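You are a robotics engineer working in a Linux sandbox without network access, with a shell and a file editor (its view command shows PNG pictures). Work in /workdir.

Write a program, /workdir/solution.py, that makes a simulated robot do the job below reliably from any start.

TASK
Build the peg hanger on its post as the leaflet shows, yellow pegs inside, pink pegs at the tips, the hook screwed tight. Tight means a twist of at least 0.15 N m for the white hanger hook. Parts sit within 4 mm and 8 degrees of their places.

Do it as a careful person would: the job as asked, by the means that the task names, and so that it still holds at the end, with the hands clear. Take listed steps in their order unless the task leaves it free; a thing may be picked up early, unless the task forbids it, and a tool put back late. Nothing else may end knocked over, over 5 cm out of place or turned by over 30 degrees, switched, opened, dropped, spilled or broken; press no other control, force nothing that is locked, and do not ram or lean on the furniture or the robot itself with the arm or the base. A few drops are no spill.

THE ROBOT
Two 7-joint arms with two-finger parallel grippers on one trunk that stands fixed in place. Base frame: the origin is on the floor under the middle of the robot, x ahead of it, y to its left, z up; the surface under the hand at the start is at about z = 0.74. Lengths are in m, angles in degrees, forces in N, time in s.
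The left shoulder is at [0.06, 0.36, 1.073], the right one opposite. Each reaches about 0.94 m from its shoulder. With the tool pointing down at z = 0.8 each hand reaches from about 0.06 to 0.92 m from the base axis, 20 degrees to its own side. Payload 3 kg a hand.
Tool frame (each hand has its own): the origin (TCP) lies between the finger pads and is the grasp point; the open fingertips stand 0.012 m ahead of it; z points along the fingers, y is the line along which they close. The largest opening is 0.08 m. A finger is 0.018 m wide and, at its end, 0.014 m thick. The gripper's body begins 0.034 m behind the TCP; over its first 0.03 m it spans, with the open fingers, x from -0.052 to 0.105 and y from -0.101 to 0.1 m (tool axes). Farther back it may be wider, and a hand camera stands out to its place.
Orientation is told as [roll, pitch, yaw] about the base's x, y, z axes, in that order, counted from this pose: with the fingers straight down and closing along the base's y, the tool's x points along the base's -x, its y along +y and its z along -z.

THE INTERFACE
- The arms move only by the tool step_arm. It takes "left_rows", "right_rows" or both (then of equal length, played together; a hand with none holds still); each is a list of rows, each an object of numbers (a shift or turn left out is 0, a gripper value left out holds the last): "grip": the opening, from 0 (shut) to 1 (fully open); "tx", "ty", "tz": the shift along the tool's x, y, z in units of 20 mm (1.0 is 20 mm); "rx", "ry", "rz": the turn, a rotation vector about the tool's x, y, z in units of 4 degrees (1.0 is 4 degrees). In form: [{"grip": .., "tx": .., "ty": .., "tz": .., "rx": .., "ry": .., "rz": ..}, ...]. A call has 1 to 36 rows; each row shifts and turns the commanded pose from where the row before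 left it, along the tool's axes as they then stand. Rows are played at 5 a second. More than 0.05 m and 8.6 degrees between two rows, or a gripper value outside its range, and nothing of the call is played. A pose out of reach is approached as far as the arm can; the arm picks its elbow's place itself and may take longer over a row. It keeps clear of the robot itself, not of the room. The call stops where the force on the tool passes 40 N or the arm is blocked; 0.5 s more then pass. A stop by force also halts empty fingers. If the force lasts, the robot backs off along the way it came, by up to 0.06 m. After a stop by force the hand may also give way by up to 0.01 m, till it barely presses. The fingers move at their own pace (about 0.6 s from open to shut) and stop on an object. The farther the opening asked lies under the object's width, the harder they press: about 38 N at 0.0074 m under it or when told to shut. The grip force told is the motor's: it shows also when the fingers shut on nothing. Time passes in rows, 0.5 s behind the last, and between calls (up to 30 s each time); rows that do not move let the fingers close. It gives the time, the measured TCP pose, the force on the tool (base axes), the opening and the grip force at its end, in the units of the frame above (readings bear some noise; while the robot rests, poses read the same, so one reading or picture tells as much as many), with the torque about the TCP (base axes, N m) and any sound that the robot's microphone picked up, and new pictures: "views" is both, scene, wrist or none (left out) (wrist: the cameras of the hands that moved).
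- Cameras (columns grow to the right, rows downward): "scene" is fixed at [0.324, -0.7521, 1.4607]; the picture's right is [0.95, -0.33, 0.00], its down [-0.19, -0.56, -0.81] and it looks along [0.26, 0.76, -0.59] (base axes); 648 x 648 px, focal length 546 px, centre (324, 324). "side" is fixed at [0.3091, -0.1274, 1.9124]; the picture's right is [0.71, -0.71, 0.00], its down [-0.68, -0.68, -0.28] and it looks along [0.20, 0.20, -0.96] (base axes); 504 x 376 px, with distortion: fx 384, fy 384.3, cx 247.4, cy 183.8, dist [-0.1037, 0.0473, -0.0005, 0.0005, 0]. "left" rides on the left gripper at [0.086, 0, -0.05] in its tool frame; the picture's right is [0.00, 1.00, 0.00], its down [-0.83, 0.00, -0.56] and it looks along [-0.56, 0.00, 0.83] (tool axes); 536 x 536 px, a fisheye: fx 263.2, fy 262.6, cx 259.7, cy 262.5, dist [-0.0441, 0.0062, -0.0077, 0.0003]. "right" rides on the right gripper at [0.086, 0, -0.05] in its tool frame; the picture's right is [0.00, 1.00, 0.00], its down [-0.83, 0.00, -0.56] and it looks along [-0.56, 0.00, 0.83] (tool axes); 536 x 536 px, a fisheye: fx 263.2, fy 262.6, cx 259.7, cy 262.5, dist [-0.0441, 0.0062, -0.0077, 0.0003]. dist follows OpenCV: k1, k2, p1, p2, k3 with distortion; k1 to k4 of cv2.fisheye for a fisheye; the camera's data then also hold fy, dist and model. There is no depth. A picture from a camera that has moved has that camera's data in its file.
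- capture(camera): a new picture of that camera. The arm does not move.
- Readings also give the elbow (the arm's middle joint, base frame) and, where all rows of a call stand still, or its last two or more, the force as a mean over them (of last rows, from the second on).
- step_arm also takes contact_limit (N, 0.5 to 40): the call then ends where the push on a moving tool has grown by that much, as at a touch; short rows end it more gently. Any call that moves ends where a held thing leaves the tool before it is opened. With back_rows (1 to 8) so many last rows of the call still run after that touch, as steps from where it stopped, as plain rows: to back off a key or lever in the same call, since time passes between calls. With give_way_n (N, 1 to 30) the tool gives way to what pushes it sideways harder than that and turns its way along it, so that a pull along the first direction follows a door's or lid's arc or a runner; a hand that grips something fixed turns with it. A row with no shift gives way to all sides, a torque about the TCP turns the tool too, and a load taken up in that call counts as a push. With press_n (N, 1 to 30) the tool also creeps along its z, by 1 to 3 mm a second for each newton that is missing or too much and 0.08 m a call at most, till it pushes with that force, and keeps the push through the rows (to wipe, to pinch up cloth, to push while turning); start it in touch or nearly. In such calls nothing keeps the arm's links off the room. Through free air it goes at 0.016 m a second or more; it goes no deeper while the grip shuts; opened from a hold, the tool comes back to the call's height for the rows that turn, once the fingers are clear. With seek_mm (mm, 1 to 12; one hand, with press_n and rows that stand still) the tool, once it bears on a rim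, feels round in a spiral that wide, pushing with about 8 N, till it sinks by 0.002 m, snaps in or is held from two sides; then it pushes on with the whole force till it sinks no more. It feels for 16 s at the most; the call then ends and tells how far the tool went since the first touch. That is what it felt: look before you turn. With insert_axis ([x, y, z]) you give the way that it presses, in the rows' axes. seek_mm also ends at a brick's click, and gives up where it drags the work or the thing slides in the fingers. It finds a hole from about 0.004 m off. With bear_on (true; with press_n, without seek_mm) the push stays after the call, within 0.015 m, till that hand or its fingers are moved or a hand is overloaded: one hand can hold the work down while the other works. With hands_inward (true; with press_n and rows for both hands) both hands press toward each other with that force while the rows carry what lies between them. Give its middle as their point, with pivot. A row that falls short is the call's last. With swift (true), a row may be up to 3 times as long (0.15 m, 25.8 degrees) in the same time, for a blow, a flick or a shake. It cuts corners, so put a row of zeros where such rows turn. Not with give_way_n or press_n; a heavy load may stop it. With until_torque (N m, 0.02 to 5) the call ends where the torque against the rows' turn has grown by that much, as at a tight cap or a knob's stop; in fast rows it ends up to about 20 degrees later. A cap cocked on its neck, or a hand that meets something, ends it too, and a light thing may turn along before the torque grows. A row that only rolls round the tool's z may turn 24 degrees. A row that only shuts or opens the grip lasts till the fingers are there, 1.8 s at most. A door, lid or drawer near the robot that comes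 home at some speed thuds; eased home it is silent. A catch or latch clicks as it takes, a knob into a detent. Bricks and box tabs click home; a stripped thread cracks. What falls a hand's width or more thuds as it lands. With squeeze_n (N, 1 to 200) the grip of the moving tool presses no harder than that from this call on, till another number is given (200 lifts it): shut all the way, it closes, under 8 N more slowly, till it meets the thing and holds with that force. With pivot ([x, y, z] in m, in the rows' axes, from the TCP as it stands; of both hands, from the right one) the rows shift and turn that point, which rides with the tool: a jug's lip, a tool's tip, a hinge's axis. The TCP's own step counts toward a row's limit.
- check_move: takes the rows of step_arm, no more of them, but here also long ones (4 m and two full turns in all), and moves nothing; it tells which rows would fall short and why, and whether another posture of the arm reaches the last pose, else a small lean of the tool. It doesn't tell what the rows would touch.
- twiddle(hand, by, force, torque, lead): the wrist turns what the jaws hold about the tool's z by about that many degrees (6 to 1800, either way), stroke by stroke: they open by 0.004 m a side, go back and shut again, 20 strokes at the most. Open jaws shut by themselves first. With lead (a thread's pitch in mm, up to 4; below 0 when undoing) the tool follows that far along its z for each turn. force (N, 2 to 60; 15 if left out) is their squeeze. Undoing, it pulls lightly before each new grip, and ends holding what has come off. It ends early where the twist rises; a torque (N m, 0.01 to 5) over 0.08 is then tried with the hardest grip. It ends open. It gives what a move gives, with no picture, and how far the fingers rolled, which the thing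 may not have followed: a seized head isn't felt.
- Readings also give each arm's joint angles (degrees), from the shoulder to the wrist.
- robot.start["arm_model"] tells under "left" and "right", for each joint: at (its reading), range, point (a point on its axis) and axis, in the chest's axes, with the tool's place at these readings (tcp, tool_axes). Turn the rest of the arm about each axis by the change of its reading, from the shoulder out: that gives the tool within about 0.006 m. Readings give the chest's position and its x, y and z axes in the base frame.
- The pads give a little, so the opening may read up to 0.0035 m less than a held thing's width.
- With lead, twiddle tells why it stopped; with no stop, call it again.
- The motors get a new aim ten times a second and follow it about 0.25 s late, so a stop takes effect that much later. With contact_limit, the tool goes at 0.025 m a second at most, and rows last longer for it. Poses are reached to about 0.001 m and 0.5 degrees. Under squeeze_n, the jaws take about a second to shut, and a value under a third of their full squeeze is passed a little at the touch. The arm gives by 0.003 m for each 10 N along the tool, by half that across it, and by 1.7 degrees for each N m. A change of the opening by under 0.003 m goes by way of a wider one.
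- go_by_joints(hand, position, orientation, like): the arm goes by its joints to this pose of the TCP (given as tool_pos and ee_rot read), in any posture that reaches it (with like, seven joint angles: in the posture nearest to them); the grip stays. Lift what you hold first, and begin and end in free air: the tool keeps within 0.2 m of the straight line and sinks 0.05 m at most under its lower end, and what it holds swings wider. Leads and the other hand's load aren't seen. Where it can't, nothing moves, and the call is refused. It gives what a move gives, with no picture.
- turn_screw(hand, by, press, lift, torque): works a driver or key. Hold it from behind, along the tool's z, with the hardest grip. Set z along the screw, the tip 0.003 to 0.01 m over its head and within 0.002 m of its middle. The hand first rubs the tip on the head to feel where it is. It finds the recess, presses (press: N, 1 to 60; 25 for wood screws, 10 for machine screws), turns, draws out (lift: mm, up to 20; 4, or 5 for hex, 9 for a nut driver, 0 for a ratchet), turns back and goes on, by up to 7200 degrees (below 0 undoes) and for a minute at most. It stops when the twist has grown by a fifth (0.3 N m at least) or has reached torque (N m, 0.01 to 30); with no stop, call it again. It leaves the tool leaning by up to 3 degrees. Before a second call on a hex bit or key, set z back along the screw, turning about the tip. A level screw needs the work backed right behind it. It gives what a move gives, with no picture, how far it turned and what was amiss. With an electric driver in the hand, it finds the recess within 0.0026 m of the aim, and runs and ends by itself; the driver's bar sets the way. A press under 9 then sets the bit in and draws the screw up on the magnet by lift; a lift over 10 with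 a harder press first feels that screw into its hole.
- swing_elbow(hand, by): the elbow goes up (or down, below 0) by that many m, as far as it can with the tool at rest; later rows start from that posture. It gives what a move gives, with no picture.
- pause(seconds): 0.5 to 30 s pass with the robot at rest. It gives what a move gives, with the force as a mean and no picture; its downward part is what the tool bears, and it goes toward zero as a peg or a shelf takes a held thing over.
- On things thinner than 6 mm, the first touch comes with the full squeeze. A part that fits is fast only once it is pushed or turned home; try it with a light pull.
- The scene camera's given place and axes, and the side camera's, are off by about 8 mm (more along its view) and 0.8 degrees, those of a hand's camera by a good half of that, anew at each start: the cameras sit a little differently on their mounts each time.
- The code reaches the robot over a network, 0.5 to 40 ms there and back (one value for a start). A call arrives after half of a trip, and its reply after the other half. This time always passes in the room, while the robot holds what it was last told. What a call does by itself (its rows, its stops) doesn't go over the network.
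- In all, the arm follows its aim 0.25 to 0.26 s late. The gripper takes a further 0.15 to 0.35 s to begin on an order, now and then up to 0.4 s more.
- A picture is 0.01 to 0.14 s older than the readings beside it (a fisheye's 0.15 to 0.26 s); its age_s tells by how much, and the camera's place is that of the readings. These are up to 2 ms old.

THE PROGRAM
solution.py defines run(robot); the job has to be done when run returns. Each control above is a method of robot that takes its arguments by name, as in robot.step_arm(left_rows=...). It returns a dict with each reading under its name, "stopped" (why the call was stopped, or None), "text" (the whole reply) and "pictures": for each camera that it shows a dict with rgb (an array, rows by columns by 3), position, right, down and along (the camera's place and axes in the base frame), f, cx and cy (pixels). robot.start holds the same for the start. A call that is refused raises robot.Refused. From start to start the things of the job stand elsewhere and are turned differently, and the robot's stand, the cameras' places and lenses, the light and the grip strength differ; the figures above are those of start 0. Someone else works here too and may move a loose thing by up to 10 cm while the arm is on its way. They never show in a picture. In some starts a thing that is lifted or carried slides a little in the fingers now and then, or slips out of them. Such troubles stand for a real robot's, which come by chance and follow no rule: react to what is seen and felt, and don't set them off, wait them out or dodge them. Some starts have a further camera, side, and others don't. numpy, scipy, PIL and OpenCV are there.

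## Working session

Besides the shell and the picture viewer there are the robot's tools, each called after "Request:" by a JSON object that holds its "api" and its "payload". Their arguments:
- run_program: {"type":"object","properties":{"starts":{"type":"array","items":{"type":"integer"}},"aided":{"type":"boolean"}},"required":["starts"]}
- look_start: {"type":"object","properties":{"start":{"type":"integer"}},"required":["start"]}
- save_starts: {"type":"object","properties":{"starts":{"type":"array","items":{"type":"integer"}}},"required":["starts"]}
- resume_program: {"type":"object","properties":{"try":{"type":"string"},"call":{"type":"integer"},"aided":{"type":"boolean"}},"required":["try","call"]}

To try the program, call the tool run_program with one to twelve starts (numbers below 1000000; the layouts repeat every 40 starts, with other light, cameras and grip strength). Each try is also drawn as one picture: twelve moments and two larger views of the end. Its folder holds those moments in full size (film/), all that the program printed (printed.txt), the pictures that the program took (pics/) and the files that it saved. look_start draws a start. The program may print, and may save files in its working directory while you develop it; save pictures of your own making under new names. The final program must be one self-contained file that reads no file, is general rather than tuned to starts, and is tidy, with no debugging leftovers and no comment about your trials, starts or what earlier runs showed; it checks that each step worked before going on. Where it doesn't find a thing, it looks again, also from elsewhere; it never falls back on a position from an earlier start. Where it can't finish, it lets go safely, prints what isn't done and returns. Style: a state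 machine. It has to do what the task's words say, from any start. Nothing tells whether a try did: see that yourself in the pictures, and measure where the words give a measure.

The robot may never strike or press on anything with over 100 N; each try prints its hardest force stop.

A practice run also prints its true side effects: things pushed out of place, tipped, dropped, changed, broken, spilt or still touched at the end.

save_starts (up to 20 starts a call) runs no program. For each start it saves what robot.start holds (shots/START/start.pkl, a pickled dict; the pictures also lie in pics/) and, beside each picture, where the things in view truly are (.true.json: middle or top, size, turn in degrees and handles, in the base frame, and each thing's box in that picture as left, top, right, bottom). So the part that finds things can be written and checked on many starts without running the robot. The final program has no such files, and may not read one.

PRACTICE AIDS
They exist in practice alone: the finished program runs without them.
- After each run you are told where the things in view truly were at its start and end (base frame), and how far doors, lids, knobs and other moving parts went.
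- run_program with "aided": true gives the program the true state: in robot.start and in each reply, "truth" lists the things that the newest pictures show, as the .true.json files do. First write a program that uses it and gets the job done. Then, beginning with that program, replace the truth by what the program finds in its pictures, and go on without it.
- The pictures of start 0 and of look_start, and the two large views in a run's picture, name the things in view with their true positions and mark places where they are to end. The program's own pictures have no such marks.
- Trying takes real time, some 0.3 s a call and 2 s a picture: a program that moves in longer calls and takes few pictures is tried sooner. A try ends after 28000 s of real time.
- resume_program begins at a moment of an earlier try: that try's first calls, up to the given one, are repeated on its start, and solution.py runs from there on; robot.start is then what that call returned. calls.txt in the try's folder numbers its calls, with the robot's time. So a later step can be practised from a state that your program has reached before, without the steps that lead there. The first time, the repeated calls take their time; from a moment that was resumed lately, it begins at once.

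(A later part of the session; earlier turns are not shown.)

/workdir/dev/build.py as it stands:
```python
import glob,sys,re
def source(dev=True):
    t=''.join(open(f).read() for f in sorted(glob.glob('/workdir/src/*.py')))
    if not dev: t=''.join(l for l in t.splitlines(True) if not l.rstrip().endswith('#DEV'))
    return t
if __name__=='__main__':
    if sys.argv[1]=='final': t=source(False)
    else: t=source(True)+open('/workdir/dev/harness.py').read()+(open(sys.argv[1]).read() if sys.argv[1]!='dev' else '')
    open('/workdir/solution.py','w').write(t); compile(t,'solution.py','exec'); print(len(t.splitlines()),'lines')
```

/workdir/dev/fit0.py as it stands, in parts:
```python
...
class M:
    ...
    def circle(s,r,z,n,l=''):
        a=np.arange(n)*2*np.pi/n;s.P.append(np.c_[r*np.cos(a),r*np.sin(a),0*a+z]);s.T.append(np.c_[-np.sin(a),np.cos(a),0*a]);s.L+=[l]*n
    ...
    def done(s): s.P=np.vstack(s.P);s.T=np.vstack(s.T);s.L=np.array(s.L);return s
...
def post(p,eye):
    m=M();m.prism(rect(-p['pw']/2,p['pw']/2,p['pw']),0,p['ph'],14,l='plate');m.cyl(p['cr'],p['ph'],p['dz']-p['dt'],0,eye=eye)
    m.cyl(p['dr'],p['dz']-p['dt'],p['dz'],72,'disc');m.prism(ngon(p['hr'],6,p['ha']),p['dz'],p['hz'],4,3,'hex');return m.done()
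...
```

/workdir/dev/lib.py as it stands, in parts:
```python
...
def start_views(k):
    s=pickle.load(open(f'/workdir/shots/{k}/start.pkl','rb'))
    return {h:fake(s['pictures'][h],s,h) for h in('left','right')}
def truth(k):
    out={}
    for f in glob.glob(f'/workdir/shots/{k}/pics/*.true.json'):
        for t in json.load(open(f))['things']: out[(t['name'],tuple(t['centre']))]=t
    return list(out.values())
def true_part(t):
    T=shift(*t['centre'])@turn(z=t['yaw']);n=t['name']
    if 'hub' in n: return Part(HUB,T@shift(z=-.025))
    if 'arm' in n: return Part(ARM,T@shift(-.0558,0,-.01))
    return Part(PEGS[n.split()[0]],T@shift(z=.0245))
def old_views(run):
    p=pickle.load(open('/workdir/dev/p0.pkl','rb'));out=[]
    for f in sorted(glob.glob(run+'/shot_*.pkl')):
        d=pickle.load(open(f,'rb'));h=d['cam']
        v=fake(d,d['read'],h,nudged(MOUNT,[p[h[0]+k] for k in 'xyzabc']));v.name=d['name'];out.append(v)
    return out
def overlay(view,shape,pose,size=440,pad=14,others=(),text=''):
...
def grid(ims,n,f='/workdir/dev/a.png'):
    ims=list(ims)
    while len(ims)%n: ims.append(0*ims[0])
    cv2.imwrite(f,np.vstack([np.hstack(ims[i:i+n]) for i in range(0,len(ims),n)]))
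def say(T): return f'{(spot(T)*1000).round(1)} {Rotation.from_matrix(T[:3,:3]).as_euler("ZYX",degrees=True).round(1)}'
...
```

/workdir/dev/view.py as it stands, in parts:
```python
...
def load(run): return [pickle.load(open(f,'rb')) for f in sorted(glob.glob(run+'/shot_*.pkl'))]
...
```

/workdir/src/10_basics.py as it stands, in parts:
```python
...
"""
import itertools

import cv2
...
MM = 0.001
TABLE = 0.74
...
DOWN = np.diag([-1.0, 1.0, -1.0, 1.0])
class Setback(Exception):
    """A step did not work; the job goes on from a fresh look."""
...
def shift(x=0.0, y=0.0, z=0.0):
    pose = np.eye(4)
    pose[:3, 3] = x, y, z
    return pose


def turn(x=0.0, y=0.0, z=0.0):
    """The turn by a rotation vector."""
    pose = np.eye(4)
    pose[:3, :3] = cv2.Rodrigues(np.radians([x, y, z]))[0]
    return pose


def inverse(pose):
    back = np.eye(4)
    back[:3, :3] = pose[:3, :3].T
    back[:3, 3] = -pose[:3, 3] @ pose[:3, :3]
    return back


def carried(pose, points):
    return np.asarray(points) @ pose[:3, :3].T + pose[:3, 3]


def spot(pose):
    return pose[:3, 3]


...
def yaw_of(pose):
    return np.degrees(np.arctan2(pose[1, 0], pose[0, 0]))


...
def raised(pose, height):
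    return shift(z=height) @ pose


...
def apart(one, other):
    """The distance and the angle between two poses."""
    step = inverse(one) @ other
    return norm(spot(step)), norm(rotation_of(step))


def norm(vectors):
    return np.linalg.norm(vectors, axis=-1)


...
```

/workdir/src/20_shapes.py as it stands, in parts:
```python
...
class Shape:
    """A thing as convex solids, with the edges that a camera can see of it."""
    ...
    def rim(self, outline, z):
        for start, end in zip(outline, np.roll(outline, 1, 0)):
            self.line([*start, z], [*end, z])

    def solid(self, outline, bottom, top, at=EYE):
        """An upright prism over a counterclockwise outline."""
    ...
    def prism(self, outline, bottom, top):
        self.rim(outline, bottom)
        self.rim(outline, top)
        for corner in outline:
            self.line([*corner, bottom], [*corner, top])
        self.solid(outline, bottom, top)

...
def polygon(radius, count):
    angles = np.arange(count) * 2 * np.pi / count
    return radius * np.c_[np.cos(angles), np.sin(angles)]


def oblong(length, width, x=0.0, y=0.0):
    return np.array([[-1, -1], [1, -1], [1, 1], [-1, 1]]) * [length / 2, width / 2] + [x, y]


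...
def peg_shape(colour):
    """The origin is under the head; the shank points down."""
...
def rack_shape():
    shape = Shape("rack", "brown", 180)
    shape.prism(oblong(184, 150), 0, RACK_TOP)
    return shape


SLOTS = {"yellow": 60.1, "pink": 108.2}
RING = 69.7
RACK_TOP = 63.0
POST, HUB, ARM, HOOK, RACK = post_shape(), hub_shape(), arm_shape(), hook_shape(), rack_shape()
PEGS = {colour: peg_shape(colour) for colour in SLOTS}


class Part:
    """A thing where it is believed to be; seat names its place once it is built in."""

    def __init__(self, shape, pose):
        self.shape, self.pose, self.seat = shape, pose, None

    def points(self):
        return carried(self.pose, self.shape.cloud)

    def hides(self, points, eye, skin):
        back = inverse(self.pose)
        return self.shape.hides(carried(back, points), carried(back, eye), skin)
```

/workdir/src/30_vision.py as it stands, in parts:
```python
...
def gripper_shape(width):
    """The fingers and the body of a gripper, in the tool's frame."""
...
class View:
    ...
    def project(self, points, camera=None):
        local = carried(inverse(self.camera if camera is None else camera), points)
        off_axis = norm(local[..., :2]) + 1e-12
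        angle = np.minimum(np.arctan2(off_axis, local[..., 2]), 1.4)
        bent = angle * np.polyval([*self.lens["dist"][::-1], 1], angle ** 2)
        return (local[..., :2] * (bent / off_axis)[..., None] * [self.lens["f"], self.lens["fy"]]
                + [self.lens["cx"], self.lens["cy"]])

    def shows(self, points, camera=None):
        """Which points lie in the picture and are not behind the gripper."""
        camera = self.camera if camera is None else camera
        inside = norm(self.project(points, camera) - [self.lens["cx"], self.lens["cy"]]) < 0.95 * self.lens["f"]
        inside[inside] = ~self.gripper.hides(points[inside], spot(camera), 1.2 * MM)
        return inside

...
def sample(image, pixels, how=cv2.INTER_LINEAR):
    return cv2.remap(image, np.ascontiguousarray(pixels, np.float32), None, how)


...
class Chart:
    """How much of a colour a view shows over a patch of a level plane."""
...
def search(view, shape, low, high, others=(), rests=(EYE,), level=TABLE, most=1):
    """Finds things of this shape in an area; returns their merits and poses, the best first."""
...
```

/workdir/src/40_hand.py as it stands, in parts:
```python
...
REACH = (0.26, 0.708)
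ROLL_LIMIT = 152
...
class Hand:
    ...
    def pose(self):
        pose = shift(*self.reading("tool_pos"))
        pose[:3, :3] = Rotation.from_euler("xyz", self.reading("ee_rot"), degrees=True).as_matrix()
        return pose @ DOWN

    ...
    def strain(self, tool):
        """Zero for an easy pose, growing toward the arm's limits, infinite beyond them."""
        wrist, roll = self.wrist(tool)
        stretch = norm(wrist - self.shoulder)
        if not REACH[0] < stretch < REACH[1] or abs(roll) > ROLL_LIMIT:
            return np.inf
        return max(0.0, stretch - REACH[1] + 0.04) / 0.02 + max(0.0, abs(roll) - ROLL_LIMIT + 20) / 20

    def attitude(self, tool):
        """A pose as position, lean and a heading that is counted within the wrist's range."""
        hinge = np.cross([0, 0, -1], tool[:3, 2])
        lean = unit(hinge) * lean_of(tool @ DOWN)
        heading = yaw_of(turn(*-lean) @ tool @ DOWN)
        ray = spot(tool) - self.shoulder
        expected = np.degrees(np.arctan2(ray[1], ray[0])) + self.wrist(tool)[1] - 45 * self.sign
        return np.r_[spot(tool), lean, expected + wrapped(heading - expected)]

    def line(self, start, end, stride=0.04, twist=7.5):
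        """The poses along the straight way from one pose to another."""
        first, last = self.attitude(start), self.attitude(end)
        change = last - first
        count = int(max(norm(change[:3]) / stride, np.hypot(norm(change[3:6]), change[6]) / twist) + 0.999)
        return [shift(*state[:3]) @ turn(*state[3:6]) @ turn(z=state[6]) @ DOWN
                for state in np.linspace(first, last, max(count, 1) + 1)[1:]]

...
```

```bash
cd /workdir/dev && cat >> lib.py <<'E'
def plot(x,ys,ylim,title='',size=(220,200),marks=()):
    im=np.full((size[1],size[0],3),255,np.uint8);X=lambda v:(v-x[0])/(x[-1]-x[0])*size[0];Y=lambda v:(ylim[1]-v)/(ylim[1]-ylim[0])*size[1]
    cv2.line(im,(0,int(Y(0))),(size[0],int(Y(0))),(200,200,200));cv2.rectangle(im,(0,0),(size[0]-1,size[1]-1),(150,150,150))
    for m in marks: cv2.line(im,(int(X(m)),0),(int(X(m)),size[1]),(0,200,0))
    for y,c in zip(ys,((0,0,0),(0,0,255),(255,0,0),(0,160,0))):
        ok=np.isfinite(y);cv2.polylines(im,[np.int32(np.c_[X(np.asarray(x)),Y(np.asarray(y))][ok]*16)],False,c,1,cv2.LINE_AA,4)
    cv2.putText(im,title,(3,14),0,.45,(0,0,0),1);return im
E
cat > t5.py <<'E'
from lib import *
import warnings;warnings.simplefilter('ignore')
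ims=[]
for k in range(20):
    V=start_views(k)
    for j,(h,axis,along,across) in enumerate((('left',1,np.arange(.3,.8,.002),np.arange(.55,.85,.01)),('right',0,np.arange(.85,1.25,.002),np.arange(-.36,-.12,.01)))):
        v=V[h];P=np.full((len(along),len(across),3),TABLE);P[...,axis]=along[:,None];P[...,1-axis]=across
        t=sample(v.tone,v.project(P))-v.wood;ok=v.shows(P.reshape(-1,3)).reshape(P.shape[:2])
        t[~ok]=np.nan;m=np.nanmedian(t,1)
        s=gaussian_filter1d(m[:,2],3,order=1);i=np.nanargmax(np.r_[s[:-1],0])
        ims.append(plot(along,[m[:,0]/3,m[:,1],m[:,2]],(-.3,.25),f'{k} {h} {along[i]:.3f}',marks=[along[i]]))
grid(ims,8)
E
python t5.py 2>&1 | tail -3
```

```text
(no output)
```

View /workdir/dev/a.png

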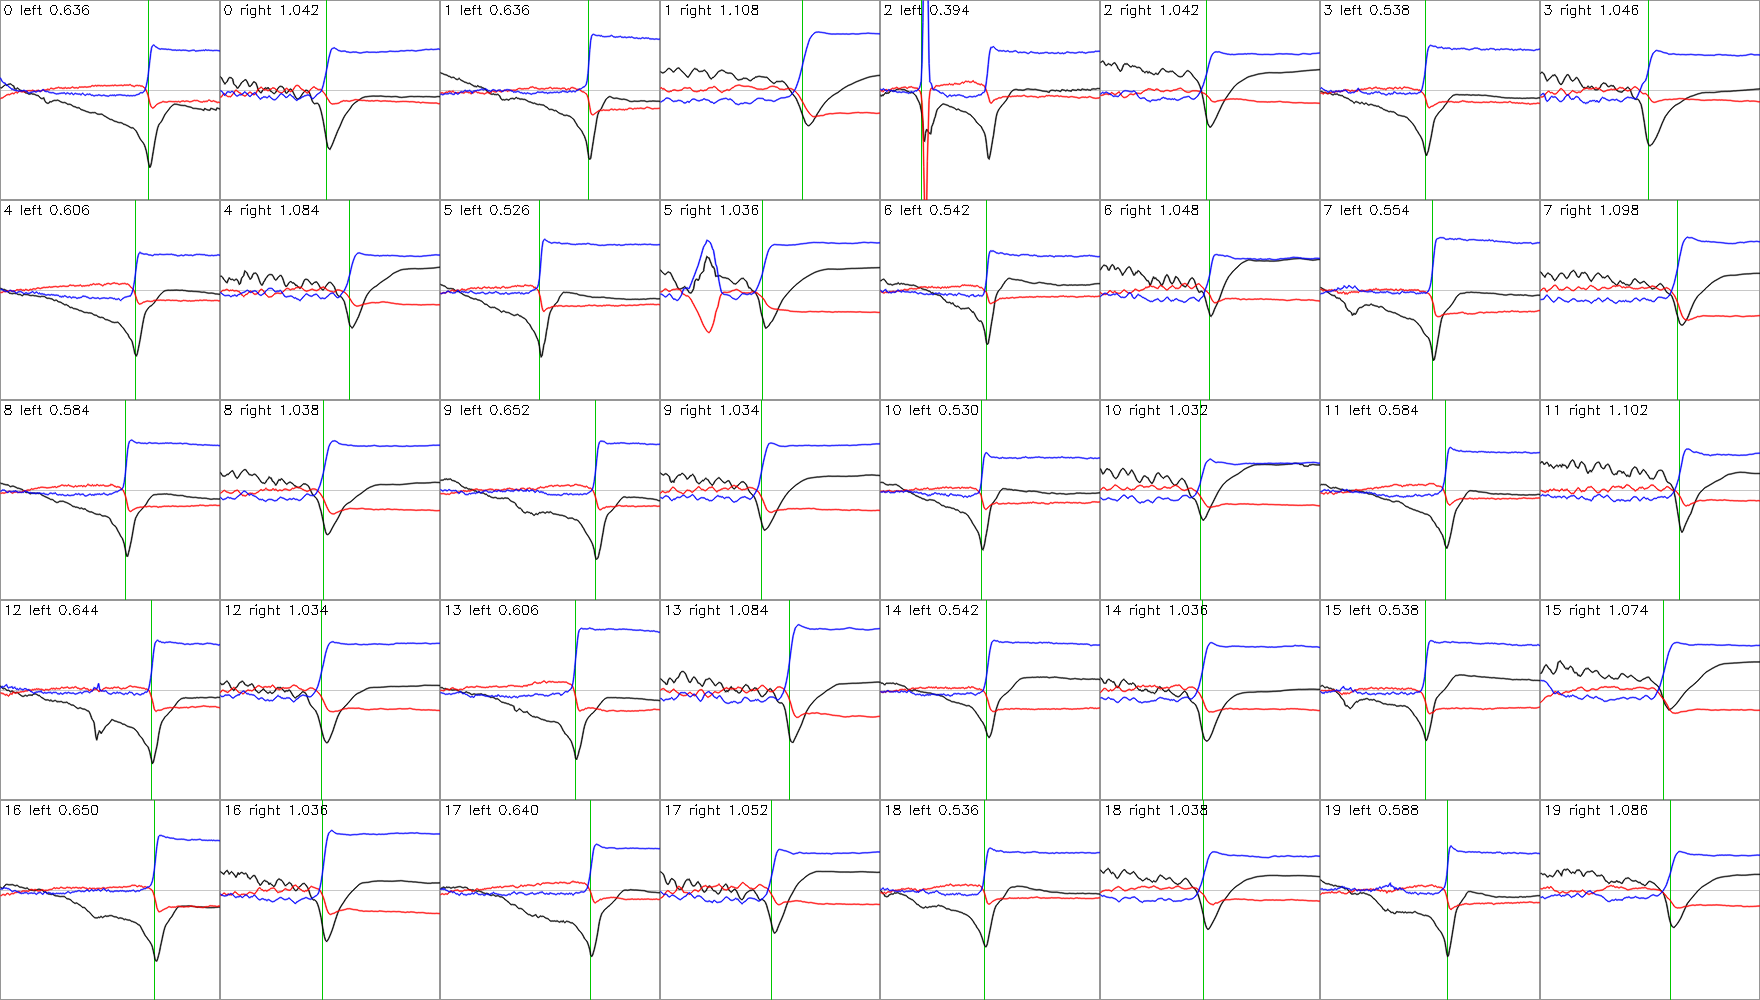

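```bash
cd /workdir/dev && cat > t6.py <<'E'
from lib import *
A=old_views('/workdir/runs/005_start0')+old_views('/workdir/runs/003_start0')[:0]+old_views('/workdir/runs/008_start0')
R=shift(.585,-.0985,.74)@turn(z=3.7)
c=[(v.shows(carried(R,RACK.cloud)).mean(),i) for i,v in enumerate(A)]
good=[i for f,i in c if f>.8];print(good)
ims=[overlay(A[i],RACK,R,text=str(i)) for i in good[:12]]
grid(ims,4)
E
python t6.py
```

```text
Traceback (most recent call last):
  File "/workdir/dev/t6.py", line 2, in <module>
    A=old_views('/workdir/runs/005_start0')+old_views('/workdir/runs/003_start0')[:0]+old_views('/workdir/runs/008_start0')
                                            ~~~~~~~~~^^^^^^^^^^^^^^^^^^^^^^^^^^^^
  File "/workdir/dev/lib.py", line 27, in old_views
    v=fake(d,d['read'],h,nudged(MOUNT,[p[h[0]+k] for k in 'xyzabc']));v.name=d['name'];out.append(v)
             ~^^^^^^^^
KeyError: 'read'
```

View /workdir/dev/a.png

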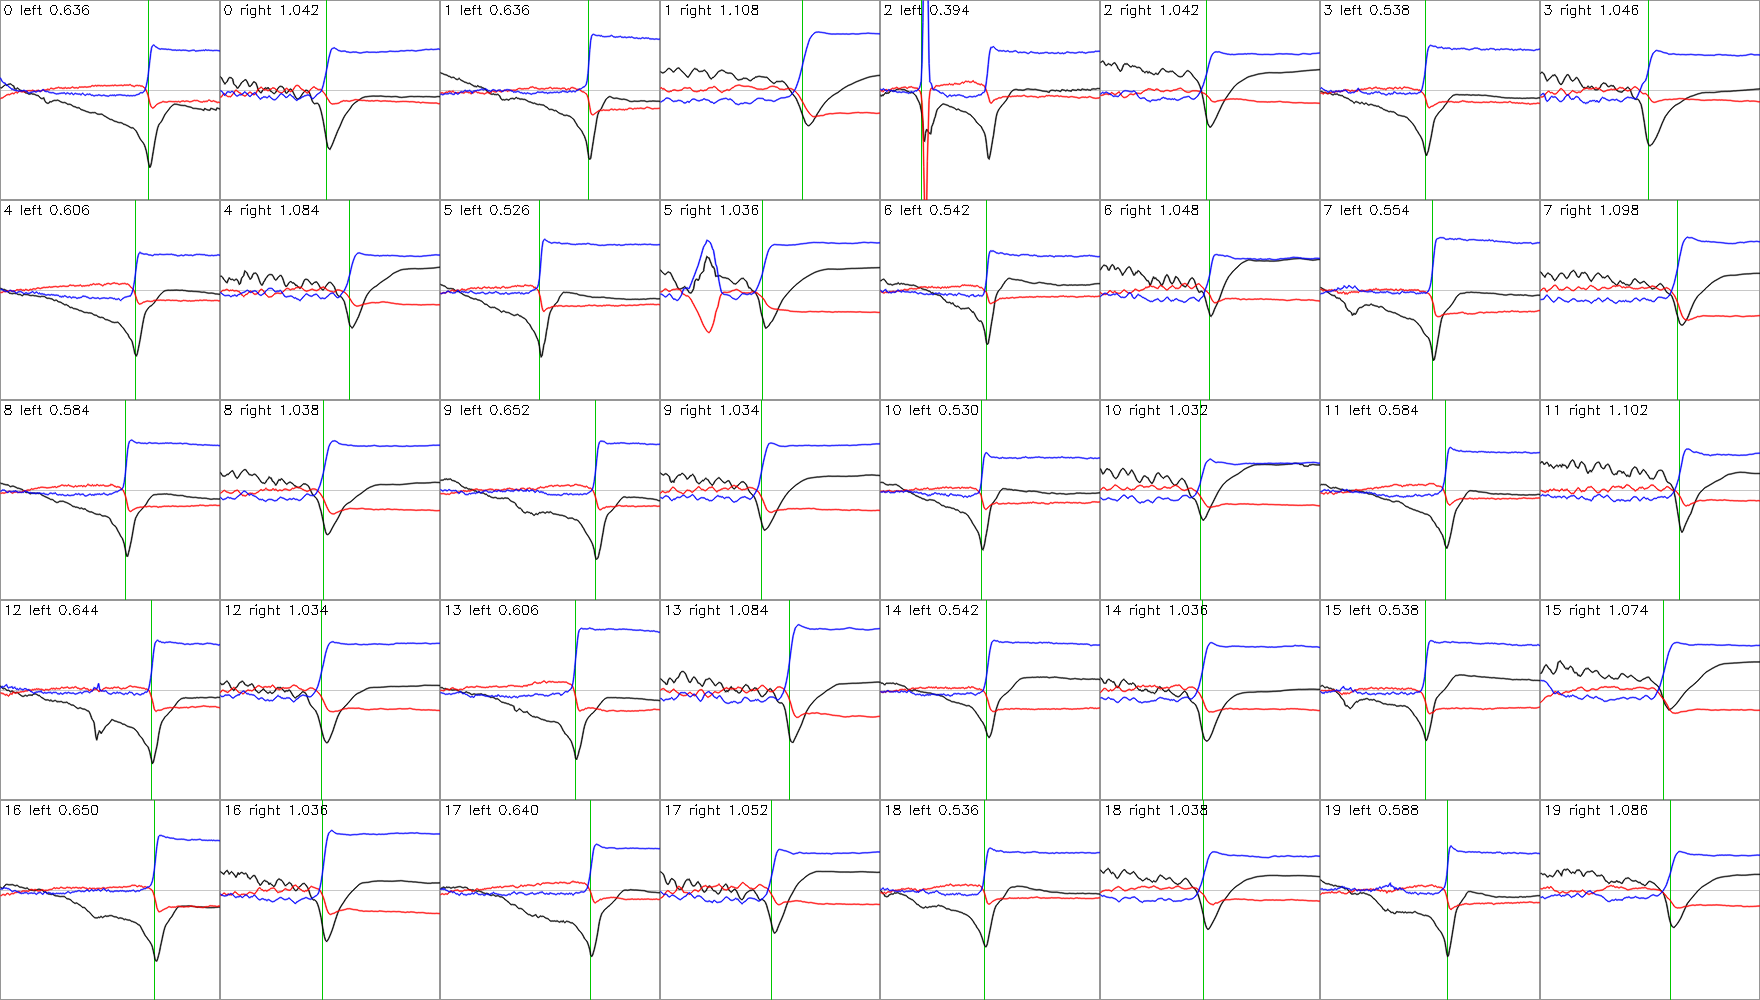

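```bash
cd /workdir/dev && sed -i "s#+old_views('/workdir/runs/003_start0')\[:0\]##" t6.py && cat >> t6.py <<'E'
# peg lattice from truth
for k in (0,3,8,14):
    T=[true_part(t) for t in truth(k) if 'peg' in t['name']];a=yaw_of(T[0].pose)+90
    P=np.array([carried(turn(z=-a),spot(t.pose))[:2] for t in T])*1000;P-=P.min(0);print(k,a,sorted(map(tuple,P.round(1).tolist())))
E
python t6.py
```

```text
[3, 36, 37, 39, 40, 43, 44, 45, 46, 47, 48]
0 4.0 [(0.0, 1.6), (0.4, 50.7), (0.9, 100.8), (46.1, 1.4), (46.5, 50.5), (47.0, 100.6), (92.1, 0.2), (92.6, 50.3), (93.1, 100.4), (138.2, 0.0)]
3 32.99999999999999 [(0.0, 50.5), (0.2, 100.4), (0.6, 0.0), (45.7, 100.7), (46.3, 50.2), (46.6, 1.1), (92.4, 51.3), (92.6, 101.2), (93.0, 0.8), (138.4, 1.1)]
8 -32.0 [(0.0, 0.8), (0.1, 51.5), (0.8, 101.5), (45.8, 1.1), (46.4, 51.0), (47.1, 100.9), (92.1, 0.5), (92.5, 99.9), (92.8, 50.5), (138.4, 0.0)]
14 31.999999999999993 [(0.0, 0.6), (0.7, 50.9), (1.5, 101.1), (45.8, 0.3), (46.5, 50.6), (47.3, 100.8), (91.6, 0.0), (92.3, 50.2), (93.1, 100.5), (138.8, 0.0)]
```

View /workdir/dev/a.png

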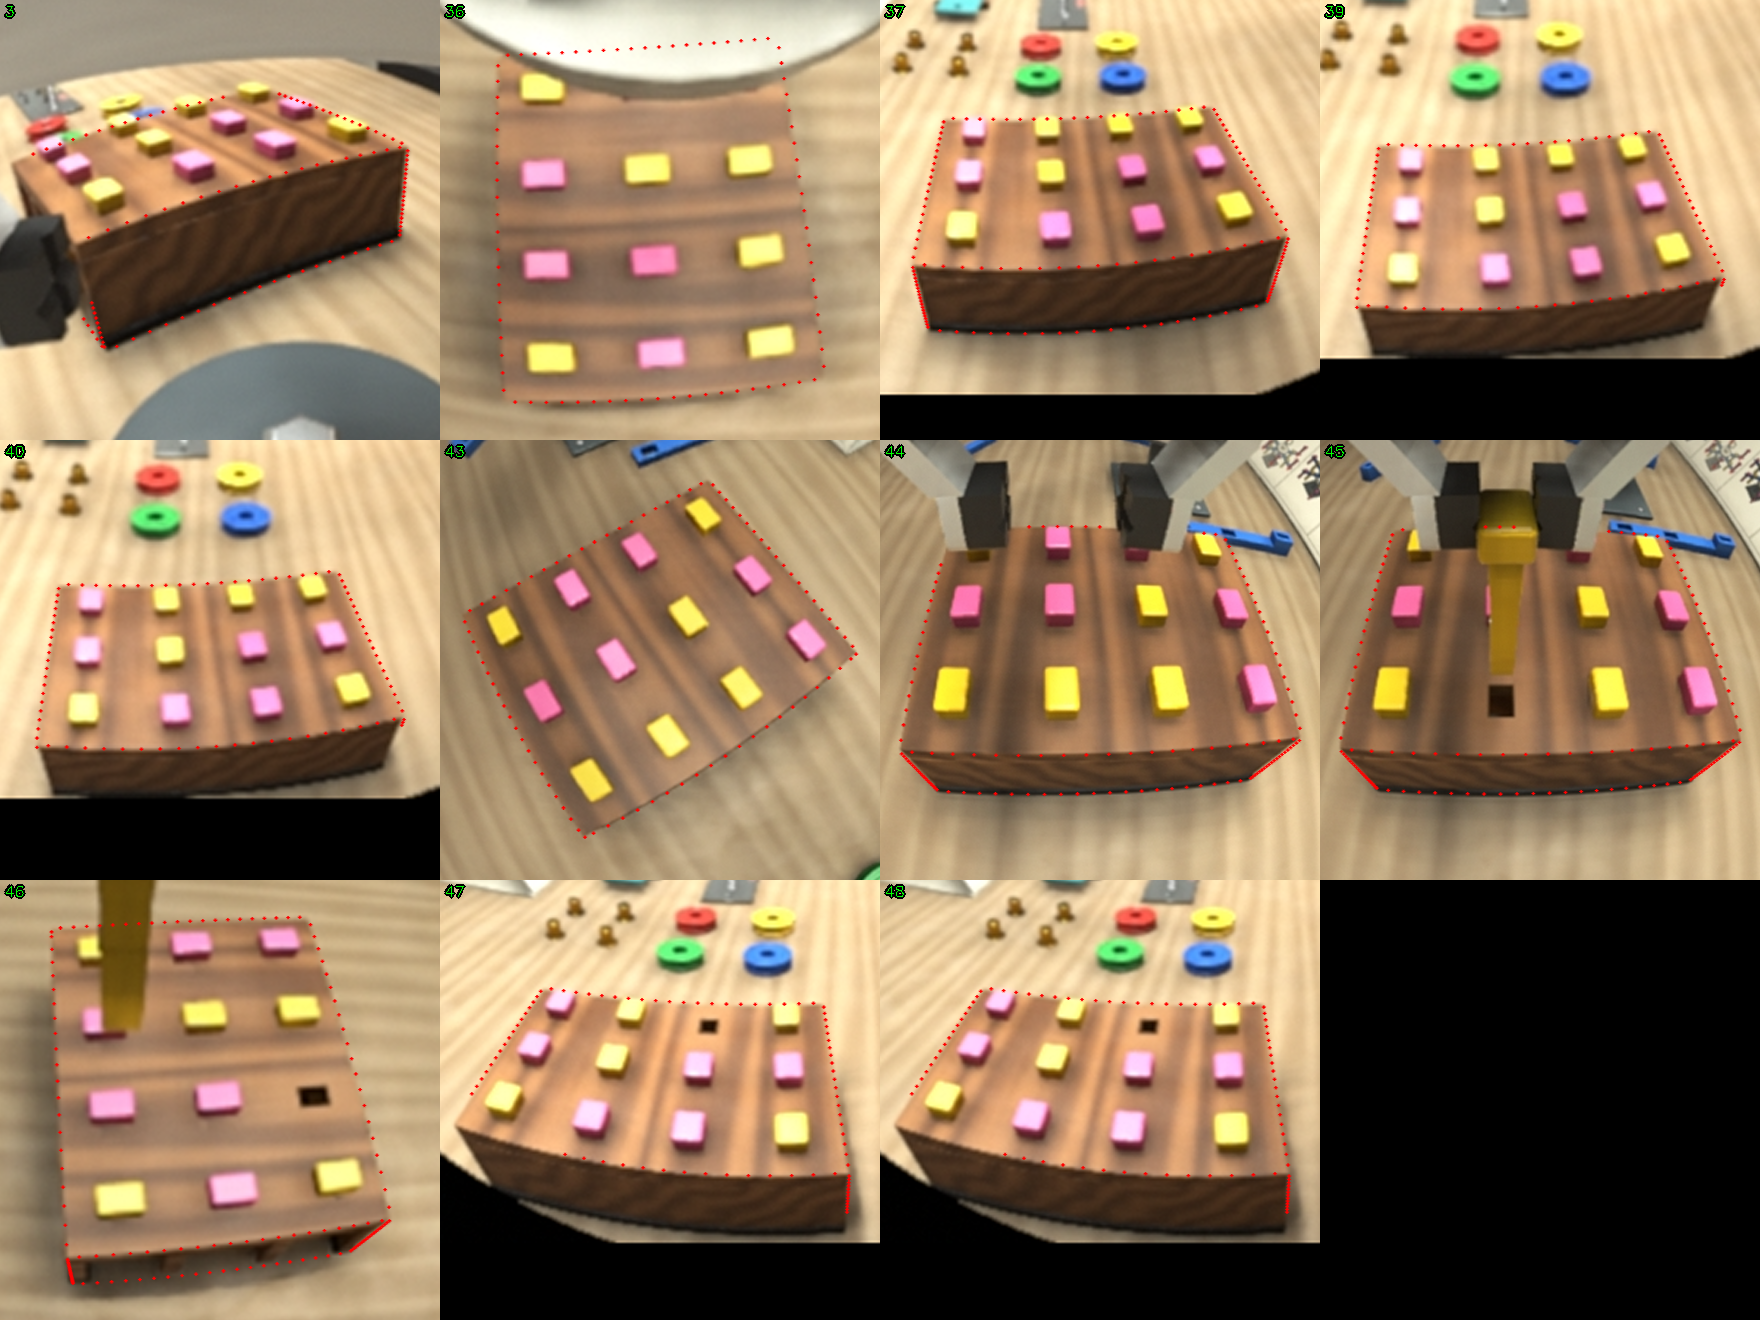

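```bash
cd /workdir && python - <<'E'
f='src/20_shapes.py';t=open(f).read()
t=t.replace('''    shape = Shape("rack", "brown", 180)
    shape.prism(oblong(184, 150), 0, RACK_TOP)
    return shape
''','''    shape = Shape("rack", "brown", 180, 5.0)
    shape.rim(oblong(184, 150), RACK_TOP)
    shape.solid(oblong(184, 150), 0, RACK_TOP)
    for y in (-75, 75):
        shape.line([-92, y, 0], [92, y, 0])
    return shape
''')
t=t.replace('''PEGS = {colour: peg_shape(colour) for colour in SLOTS}
''','''PEGS = {colour: peg_shape(colour) for colour in SLOTS}
HOLES = [shift(x * 46.1 * MM, y * 50 * MM, RACK_TOP * MM) @ turn(z=90)
         for x in (-1.5, -0.5, 0.5, 1.5) for y in (-1, 0, 1)]
''')
t=t.replace('''    """A thing where it is believed to be; seat names its place once it is built in."""

    def __init__(self, shape, pose):
        self.shape, self.pose, self.seat = shape, pose, None
''','''    """A thing where it is believed to be, and the seat that it is in, if any."""

    def __init__(self, shape, pose, seat=None):
        self.shape, self.pose, self.seat = shape, pose, seat
        self.built = False

    @property
    def middle(self):
        return carried(self.pose, self.shape.middle)
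''')
open(f,'w').write(t)
E
cat > src/50_plan.py <<'E'


# ---------------------------------------------------------------- the room

class Room:
    """The two walls beside the table and the leaflets that stand on it."""

    def __init__(self):
        self.walls, self.points = np.array([2.0, 2.0]), np.zeros((0, 3))

    def measure(self, left, right, parts):
        self.walls = np.array([self.wall(right, 0, np.arange(0.8, 1.3, 0.002), np.arange(-0.4, -0.08, 0.01)),
                               self.wall(left, 1, np.arange(0.3, 0.8, 0.002), np.arange(0.5, 0.9, 0.01))])
        self.points = np.r_[self.leaflets(right, -0.66, 0.03, parts),
                            self.leaflets(left, 0.03, self.walls[1] - 0.03, parts)]

    @staticmethod
    def wall(view, axis, along, across):
        """The foot of a wall: where the wood gives way to a bluer tone."""
        points = np.full((len(along), len(across), 3), TABLE)
        points[..., axis], points[..., 1 - axis] = along[:, None], across
        seen = view.shows(points.reshape(-1, 3)).reshape(points.shape[:2])
        rows = seen.mean(1) > 0.4
        blue = np.percentile(np.where(seen, sample(view.tone, view.project(points))[..., 2], 9), 20, axis=1)[rows]
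        wood = blue < (np.median(blue[:40]) + np.median(blue[-15:])) / 2
        return along[rows][wood].max() if wood.any() else along[-1]

    def leaflets(self, view, first, last, parts):
        """Points that fill the leaning white sheets between two values of y."""
        chart = Chart(view, "white", (0.7, first), (self.walls[0], last), TABLE, parts, 3 * MM)
        white = cv2.morphologyEx(np.uint8(chart.values > 0.55), cv2.MORPH_OPEN, np.ones((3, 3)))
        white = cv2.morphologyEx(white, cv2.MORPH_CLOSE, np.ones((15, 9)))
        white = cv2.morphologyEx(white, cv2.MORPH_OPEN, np.ones((21, 9)))
        points = [np.zeros((0, 3))]
        heights = np.arange(0, 0.261, 0.013)
        for column in np.flatnonzero(white.any(0))[::3]:
            foot = chart.points[white[:, column].argmax(), column]
            for depth in (0.0, 0.05)[:1 + (column % 9 < 3)]:
                points.append(foot + heights[:, None] * [np.tan(np.radians(28)), 0, 1] + [depth, 0, 0])
        return np.concatenate(points)


# ---------------------------------------------------------------- keeping clear

HAND_BULK = np.array([[[-31, -104, -120], [31, 104, -60]], [[-56, -21, -88], [-28, 21, -43]],
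                      [[72, -21, -89], [113, 21, -42]], [[28, -8, -103], [82, 8, -63]],
                      [[-47, -47, -260], [47, 47, -117]], [[-26, -96, -165], [26, 96, -117]]]) * MM
WRIST_RADIUS = 0.085
FINGERS = slice(-6, None)


@functools.cache
def hand_boxes(millimetres):
    """The hand as boxes; the last six are the fingers, with room to spare sideways."""
    boxes = np.r_[HAND_BULK, gripper_shape(millimetres * MM).boxes()]
    boxes[FINGERS] += np.array([[-1, -1, 0], [1, 1, 0]]) * MM
    return boxes


class Space:
    """The free space between the room and some parts."""

    def __init__(self, room, parts):
        self.walls = room.walls
        self.points = np.concatenate([room.points] + [part.points() for part in parts])

    def box_gaps(self, boxes, pose):
        """Each box's distance from the nearest thing or wall, and its height over the table."""
        middles = carried(pose, boxes.mean(1))
        spans = np.ptp(boxes, axis=1) / 2 @ abs(pose[:3, :3]).T
        low, high = middles - spans, middles + spans
        gaps = np.minimum((self.walls - high[:, :2]).min(1), 0.03)
        near = self.points[((self.points > low.min(0) - 0.03) & (self.points < high.max(0) + 0.03)).all(1)]
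        if len(near):
            local = carried(inverse(pose), near)
            outside = np.maximum(np.maximum(boxes[:, None, 0] - local, local - boxes[:, None, 1]), 0)
            gaps = np.minimum(gaps, np.sqrt(np.einsum("bpk,bpk->bp", outside, outside).min(1)))
        return gaps, low[:, 2] - TABLE

    def hand_gaps(self, hand, tool, opening):
        """The room around the fingers and around the rest of the hand."""
        gaps = np.minimum(*self.box_gaps(hand_boxes(round(opening / MM)), tool))
        wrist = hand.wrist(tool)[0]
        around = min((self.walls - wrist[:2]).min(), norm(self.points - wrist).min(initial=1)) - WRIST_RADIUS
        return gaps[FINGERS].min(), min(gaps[:-6].min(), around)

    def crowding(self, hand, tool, opening):
        """What it costs to come straight down to a tool pose; infinite where it cannot be done."""
        least = 1.0
        for height in (0, 0.02, 0.05, 0.08):
            fingers, body = self.hand_gaps(hand, raised(tool, height), opening)
            least = min(least, body)
            if fingers < 0.5 * MM or least < 3 * MM or hand.strain(raised(tool, height)) == np.inf:
                return np.inf
        return 3 * max(0.0, 1 - least / 0.012)

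    def travel_gap(self, hand, tool, opening):
        gap = min(self.hand_gaps(hand, tool, opening))
        if hand.load is not None:
            gap = min(gap, np.minimum(*self.box_gaps(hand.load.shape.boxes(), tool @ hand.hold)).min())
        return gap

    def route(self, hand, goal, opening):
        """The corners of a free way from the hand's aim to a goal."""
        start = hand.aim
        ends = [(end, self.travel_gap(hand, end, opening)) for end in (start, goal)]
        checked = {}

        def free(one, other):
            key = one.tobytes(), other.tobytes()
            if key not in checked:
                checked[key] = all(passable(pose) for pose in hand.line(one, other, 0.02, 10)[::-1])
            return checked[key]

        def passable(pose):
            wanted = min([0.012] + [gap - MM + 0.1 * apart(end, pose)[0] for end, gap in ends])
            return hand.within_reach(pose) and self.travel_gap(hand, pose, opening) >= max(wanted, 0.2 * MM)

        far = norm(spot(goal)[:2] - spot(start)[:2]) > 0.07
        ways = [out + back[::-1] for out in self.exits(hand, start, far) for back in self.exits(hand, goal, far)]
        ways.sort(key=lambda way: norm(np.diff([spot(pose) for pose in way], axis=0)).sum())
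        for way in ways[:600]:
            legs = sorted(zip(way, way[1:]), key=lambda leg: norm(spot(leg[0]) - spot(leg[1])))
            if all(free(*leg) for leg in legs):
                return way[1:]
        raise Setback(f"no free way for the {hand.side} hand")

    def exits(self, hand, pose, far):
        """Short ways out of a pose: straight up, or first to one side."""
        lowest = self.box_gaps(hand_boxes(0), pose)[1].min() - 0.025
        if hand.load is not None:
            lowest = min(lowest, self.box_gaps(hand.load.shape.boxes(), pose @ hand.hold)[1].min())
        least = max(0.0, 0.08 - lowest) if far else 0.0
        ways = [[pose, raised(pose, least + more)] if least + more else [pose]
                for more in (0, 0.025, 0.05, 0.08, 0.12, 0.18)]
        for x, y in polygon(0.13, 6):
            aside = shift(x, y) @ pose
            ways += [[pose, aside, raised(aside, least + more)] for more in (0.03, 0.12)]
            ways.append([pose, raised(pose, least + 0.05), raised(aside, least + 0.12)])
        return ways


# ---------------------------------------------------------------- grasps

Grasp = collections.namedtuple("Grasp", "tool width cost")
Move = collections.namedtuple("Move", "cost hand part grasp seat goal")
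SPARE_OPENING = 11 * MM


def tip_depth(tilt):
    """How far the fingertips reach below the grasp point (mm)."""
    return 12 * np.cos(np.radians(tilt)) + 9.5 * abs(np.sin(np.radians(tilt)))


def from_above(x, z, heading, tilt, width, cost=0.0):
    tool = shift(x * MM, 0, z * MM) @ turn(z=heading) @ DOWN @ turn(y=tilt)
    return Grasp(tool, width * MM, cost + abs(tilt) / 15 + (tilt / 40) ** 2)


def grasps_of(shape):
    tilts = (0, 10, -10, 20, -20, 30, -30, 40, -40)
    if shape is HUB:
        return [from_above(0, 36.5 + tip_depth(tilt), heading, tilt, 11.4)
                for heading in range(0, 360, 20) for tilt in tilts]
    if shape is ARM:
        return [from_above(x, 1.5 + tip_depth(tilt), heading, tilt, 16, (x - 25) / 50 + 0.5 * (heading == 0))
                for x in (25, 45, 70, 95, 112) for heading in (0, 180) for tilt in tilts]
    if shape is HOOK:
        centred = [from_above(0, RING, heading, tilt, 8.7) for heading in (0, 180) for tilt in tilts]
        return [grasp._replace(tool=grasp.tool @ shift(z=-21.5 * MM)) for grasp in centred]
    return [from_above(0, 1.3 + tip_depth(tilt), heading, tilt, *((21, 0.7) if heading % 180 else (14, 0)))
            for heading in (0, 90, 180, 270) for tilt in tilts[:7]]


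def best_move(room, things, offers, goals, grasps):
    """The cheapest way for one hand to take one of the offered parts to one of the goals.

    Offers are (cost, hand, part) and goals are (cost, seat, pose of the part).
    """
    options = []
    for (price, hand, part), grasp in itertools.product(offers, grasps):
        taking = price + grasp.cost + hand.strain(part.pose @ grasp.tool)
        if taking < np.inf:
            options += [Move(taking + cost + hand.strain(goal @ grasp.tool), hand, part, grasp, seat, goal)
                        for cost, seat, goal in goals]
    spaces = {part: Space(room, [thing for thing in things if thing is not part]) for _, _, part in offers}
    known, best = {}, None

    def crowding(move, pose):
        tool = pose @ move.grasp.tool
        key = move.hand, tool.tobytes()
        if key not in known:
            known[key] = spaces[move.part].crowding(move.hand, tool, move.grasp.width + SPARE_OPENING)
        return known[key]

    for move in sorted(options, key=lambda move: move.cost):
        bound = np.inf if best is None else best.cost
        if move.cost >= bound:
            break
        cost = move.cost + crowding(move, move.part.pose)
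        if cost < bound and cost + crowding(move, move.goal) < bound:
            best = move._replace(cost=cost + crowding(move, move.goal))
    return best
E
python - <<'E'
f='/workdir/src/10_basics.py';t=open(f).read()
t=t.replace("import itertools\n","import collections\nimport functools\nimport itertools\n")
open(f,'w').write(t)
f='/workdir/src/40_hand.py';t=open(f).read()
t=t.replace('''    def attitude(self, tool):''','''    def within_reach(self, tool):
        wrist, roll = self.wrist(tool)
        return REACH[0] - 0.01 < norm(wrist - self.shoulder) < REACH[1] + 0.006 and abs(roll) < ROLL_LIMIT + 8

    def attitude(self, tool):''')
open(f,'w').write(t)
E
cd dev && cat > t7.py <<'E'
from lib import *
# layouts from the start pictures (uncalibrated), for testing the planner offline
L={};ims=[]
for k in range(20):
    V=start_views(k);l,r=V['left'],V['right']
    p=np.mean([spot(search(v,POST,(.4,-.3),(.9,.4))[0][1]) for v in(l,r)],0);post=Part(POST,shift(round((p[0]-.01)/.05)*.05+.01,round(p[1]/.05)*.05,TABLE))
    T=[true_part(t) for t in truth(k)];parts=[post]+[t for t in T if t.shape in(HUB,ARM)]
    pegs=[t for t in T if t.shape.name.endswith('peg')];a=yaw_of(pegs[0].pose)+90
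    Q=np.array([carried(turn(z=-a),spot(t.pose)) for t in pegs]);c=Q.min(0)+[.0695,.0505,0]
    rack=Part(RACK,turn(z=a)@shift(c[0],c[1],TABLE));parts.append(rack)
    m,P=search(r,RACK,(.35,-.45),(1,.3),[post])[0]
    parts.append(Part(HOOK,search(r,HOOK,(.35,-.45),(1.,.3),parts)[0][1]))
    s=search(l,ARM,(.3,-.25),(.95,.6),parts);parts.append(Part(ARM,s[0][1]))
    room=Room();room.measure(l,r,parts)
    print(k,say(post.pose),'rack',round(m,2),np.round(apart(P,rack.pose),3),'arm',round(s[0][0],2),room.walls,len(room.points))
    L[k]=dict(parts=[(q.shape.name,q.pose) for q in parts],walls=room.walls,points=room.points)
    im=np.full((300,420,3),255,np.uint8);px=lambda P:np.int32(np.c_[(0.7-P[:,1])/.0033,(1.2-P[:,0])/.0033])
    for q in parts+[None]:
        for u in px(q.points() if q else room.points): cv2.circle(im,tuple(map(int,u)),0,(0,0,0) if q else(0,0,255),-1)
    w=px(np.array([[*room.walls,0]]))[0];im[w[1]]=(255,0,0);im[:,w[0]]=(255,0,0)
    for j in range(6): cv2.line(im,*[tuple(map(int,u)) for u in px(carried(post.pose@turn(z=30+60*j),[[0,0,0],[.158,0,0]]))],(0,190,0),2)
    cv2.putText(im,str(k),(30,290),0,.7,(0,0,0),2);ims.append(im)
pickle.dump(L,open('layouts.pkl','wb'));grid(ims,4)
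E
python t7.py
```

```text
0 [660. 150. 740.] [0. 0. 0.] rack 0.64 [0.007 0.052] arm 0.54 [1.04  0.636] 2121
1 [710. 150. 740.] [0. 0. 0.] rack 0.32 [2.3000e-02 8.7821e+01] arm 0.74 [1.104 0.636] 1386
2 [660.  50. 740.] [0. 0. 0.] rack 0.65 [0.005 0.671] arm 0.7 [1.04  0.542] 1806
3 [660.  50. 740.] [0. 0. 0.] rack 0.67 [0.003 0.104] arm 0.8 [1.042 0.536] 1785
4 [710. 100. 740.] [0. 0. 0.] rack 0.79 [6.000e-03 1.794e+02] arm 0.83 [1.082 0.604] 1806
5 [660.  50. 740.] [0. 0. 0.] rack 0.7 [1.00000e-03 1.79551e+02] arm 0.63 [1.034 0.526] 1470
6 [660.  50. 740.] [0. 0. 0.] rack 0.58 [0.009 0.586] arm 0.73 [1.046 0.54 ] 1764
7 [710.  50. 740.] [0. 0. 0.] rack 0.73 [0.002 0.054] arm 0.76 [1.096 0.554] 1827
8 [660. 100. 740.] [0. 0. 0.] rack 0.51 [6.00000e-03 1.79582e+02] arm 0.76 [1.034 0.584] 1806
9 [660. 150. 740.] [0. 0. 0.] rack 0.56 [0.009 0.361] arm 0.59 [1.032 0.65 ] 1890
10 [660.  50. 740.] [0. 0. 0.] rack 0.54 [0.008 0.359] arm 0.75 [1.032 0.53 ] 1701
11 [710. 100. 740.] [0. 0. 0.] rack 0.72 [0.002 0.021] arm 0.56 [1.1   0.582] 1911
12 [660. 150. 740.] [0. 0. 0.] rack 0.57 [2.00000e-03 1.79511e+02] arm 0.78 [1.034 0.642] 2205
13 [710. 100. 740.] [0. 0. 0.] rack 0.8 [9.00000e-03 1.79442e+02] arm 0.79 [1.082 0.604] 1974
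14 [660.  50. 740.] [0. 0. 0.] rack 0.59 [0.005 0.701] arm 0.81 [1.034 0.542] 1659
15 [710.  50. 740.] [0. 0. 0.] rack 0.6 [0.009 0.435] arm 0.79 [1.072 0.538] 1596
16 [660. 150. 740.] [0. 0. 0.] rack 0.38 [3.00000e-03 1.79528e+02] arm 0.58 [1.036 0.648] 1911
17 [660. 150. 740.] [0. 0. 0.] rack 0.35 [0.006 0.338] arm 0.88 [1.05 0.64] 1974
18 [660.  50. 740.] [0. 0. 0.] rack 0.49 [0.01  0.219] arm 0.62 [1.036 0.538] 1785
19 [710. 100. 740.] [0. 0. 0.] rack 0.59 [0.003 0.951] arm 0.66 [1.082 0.586] 1554
```

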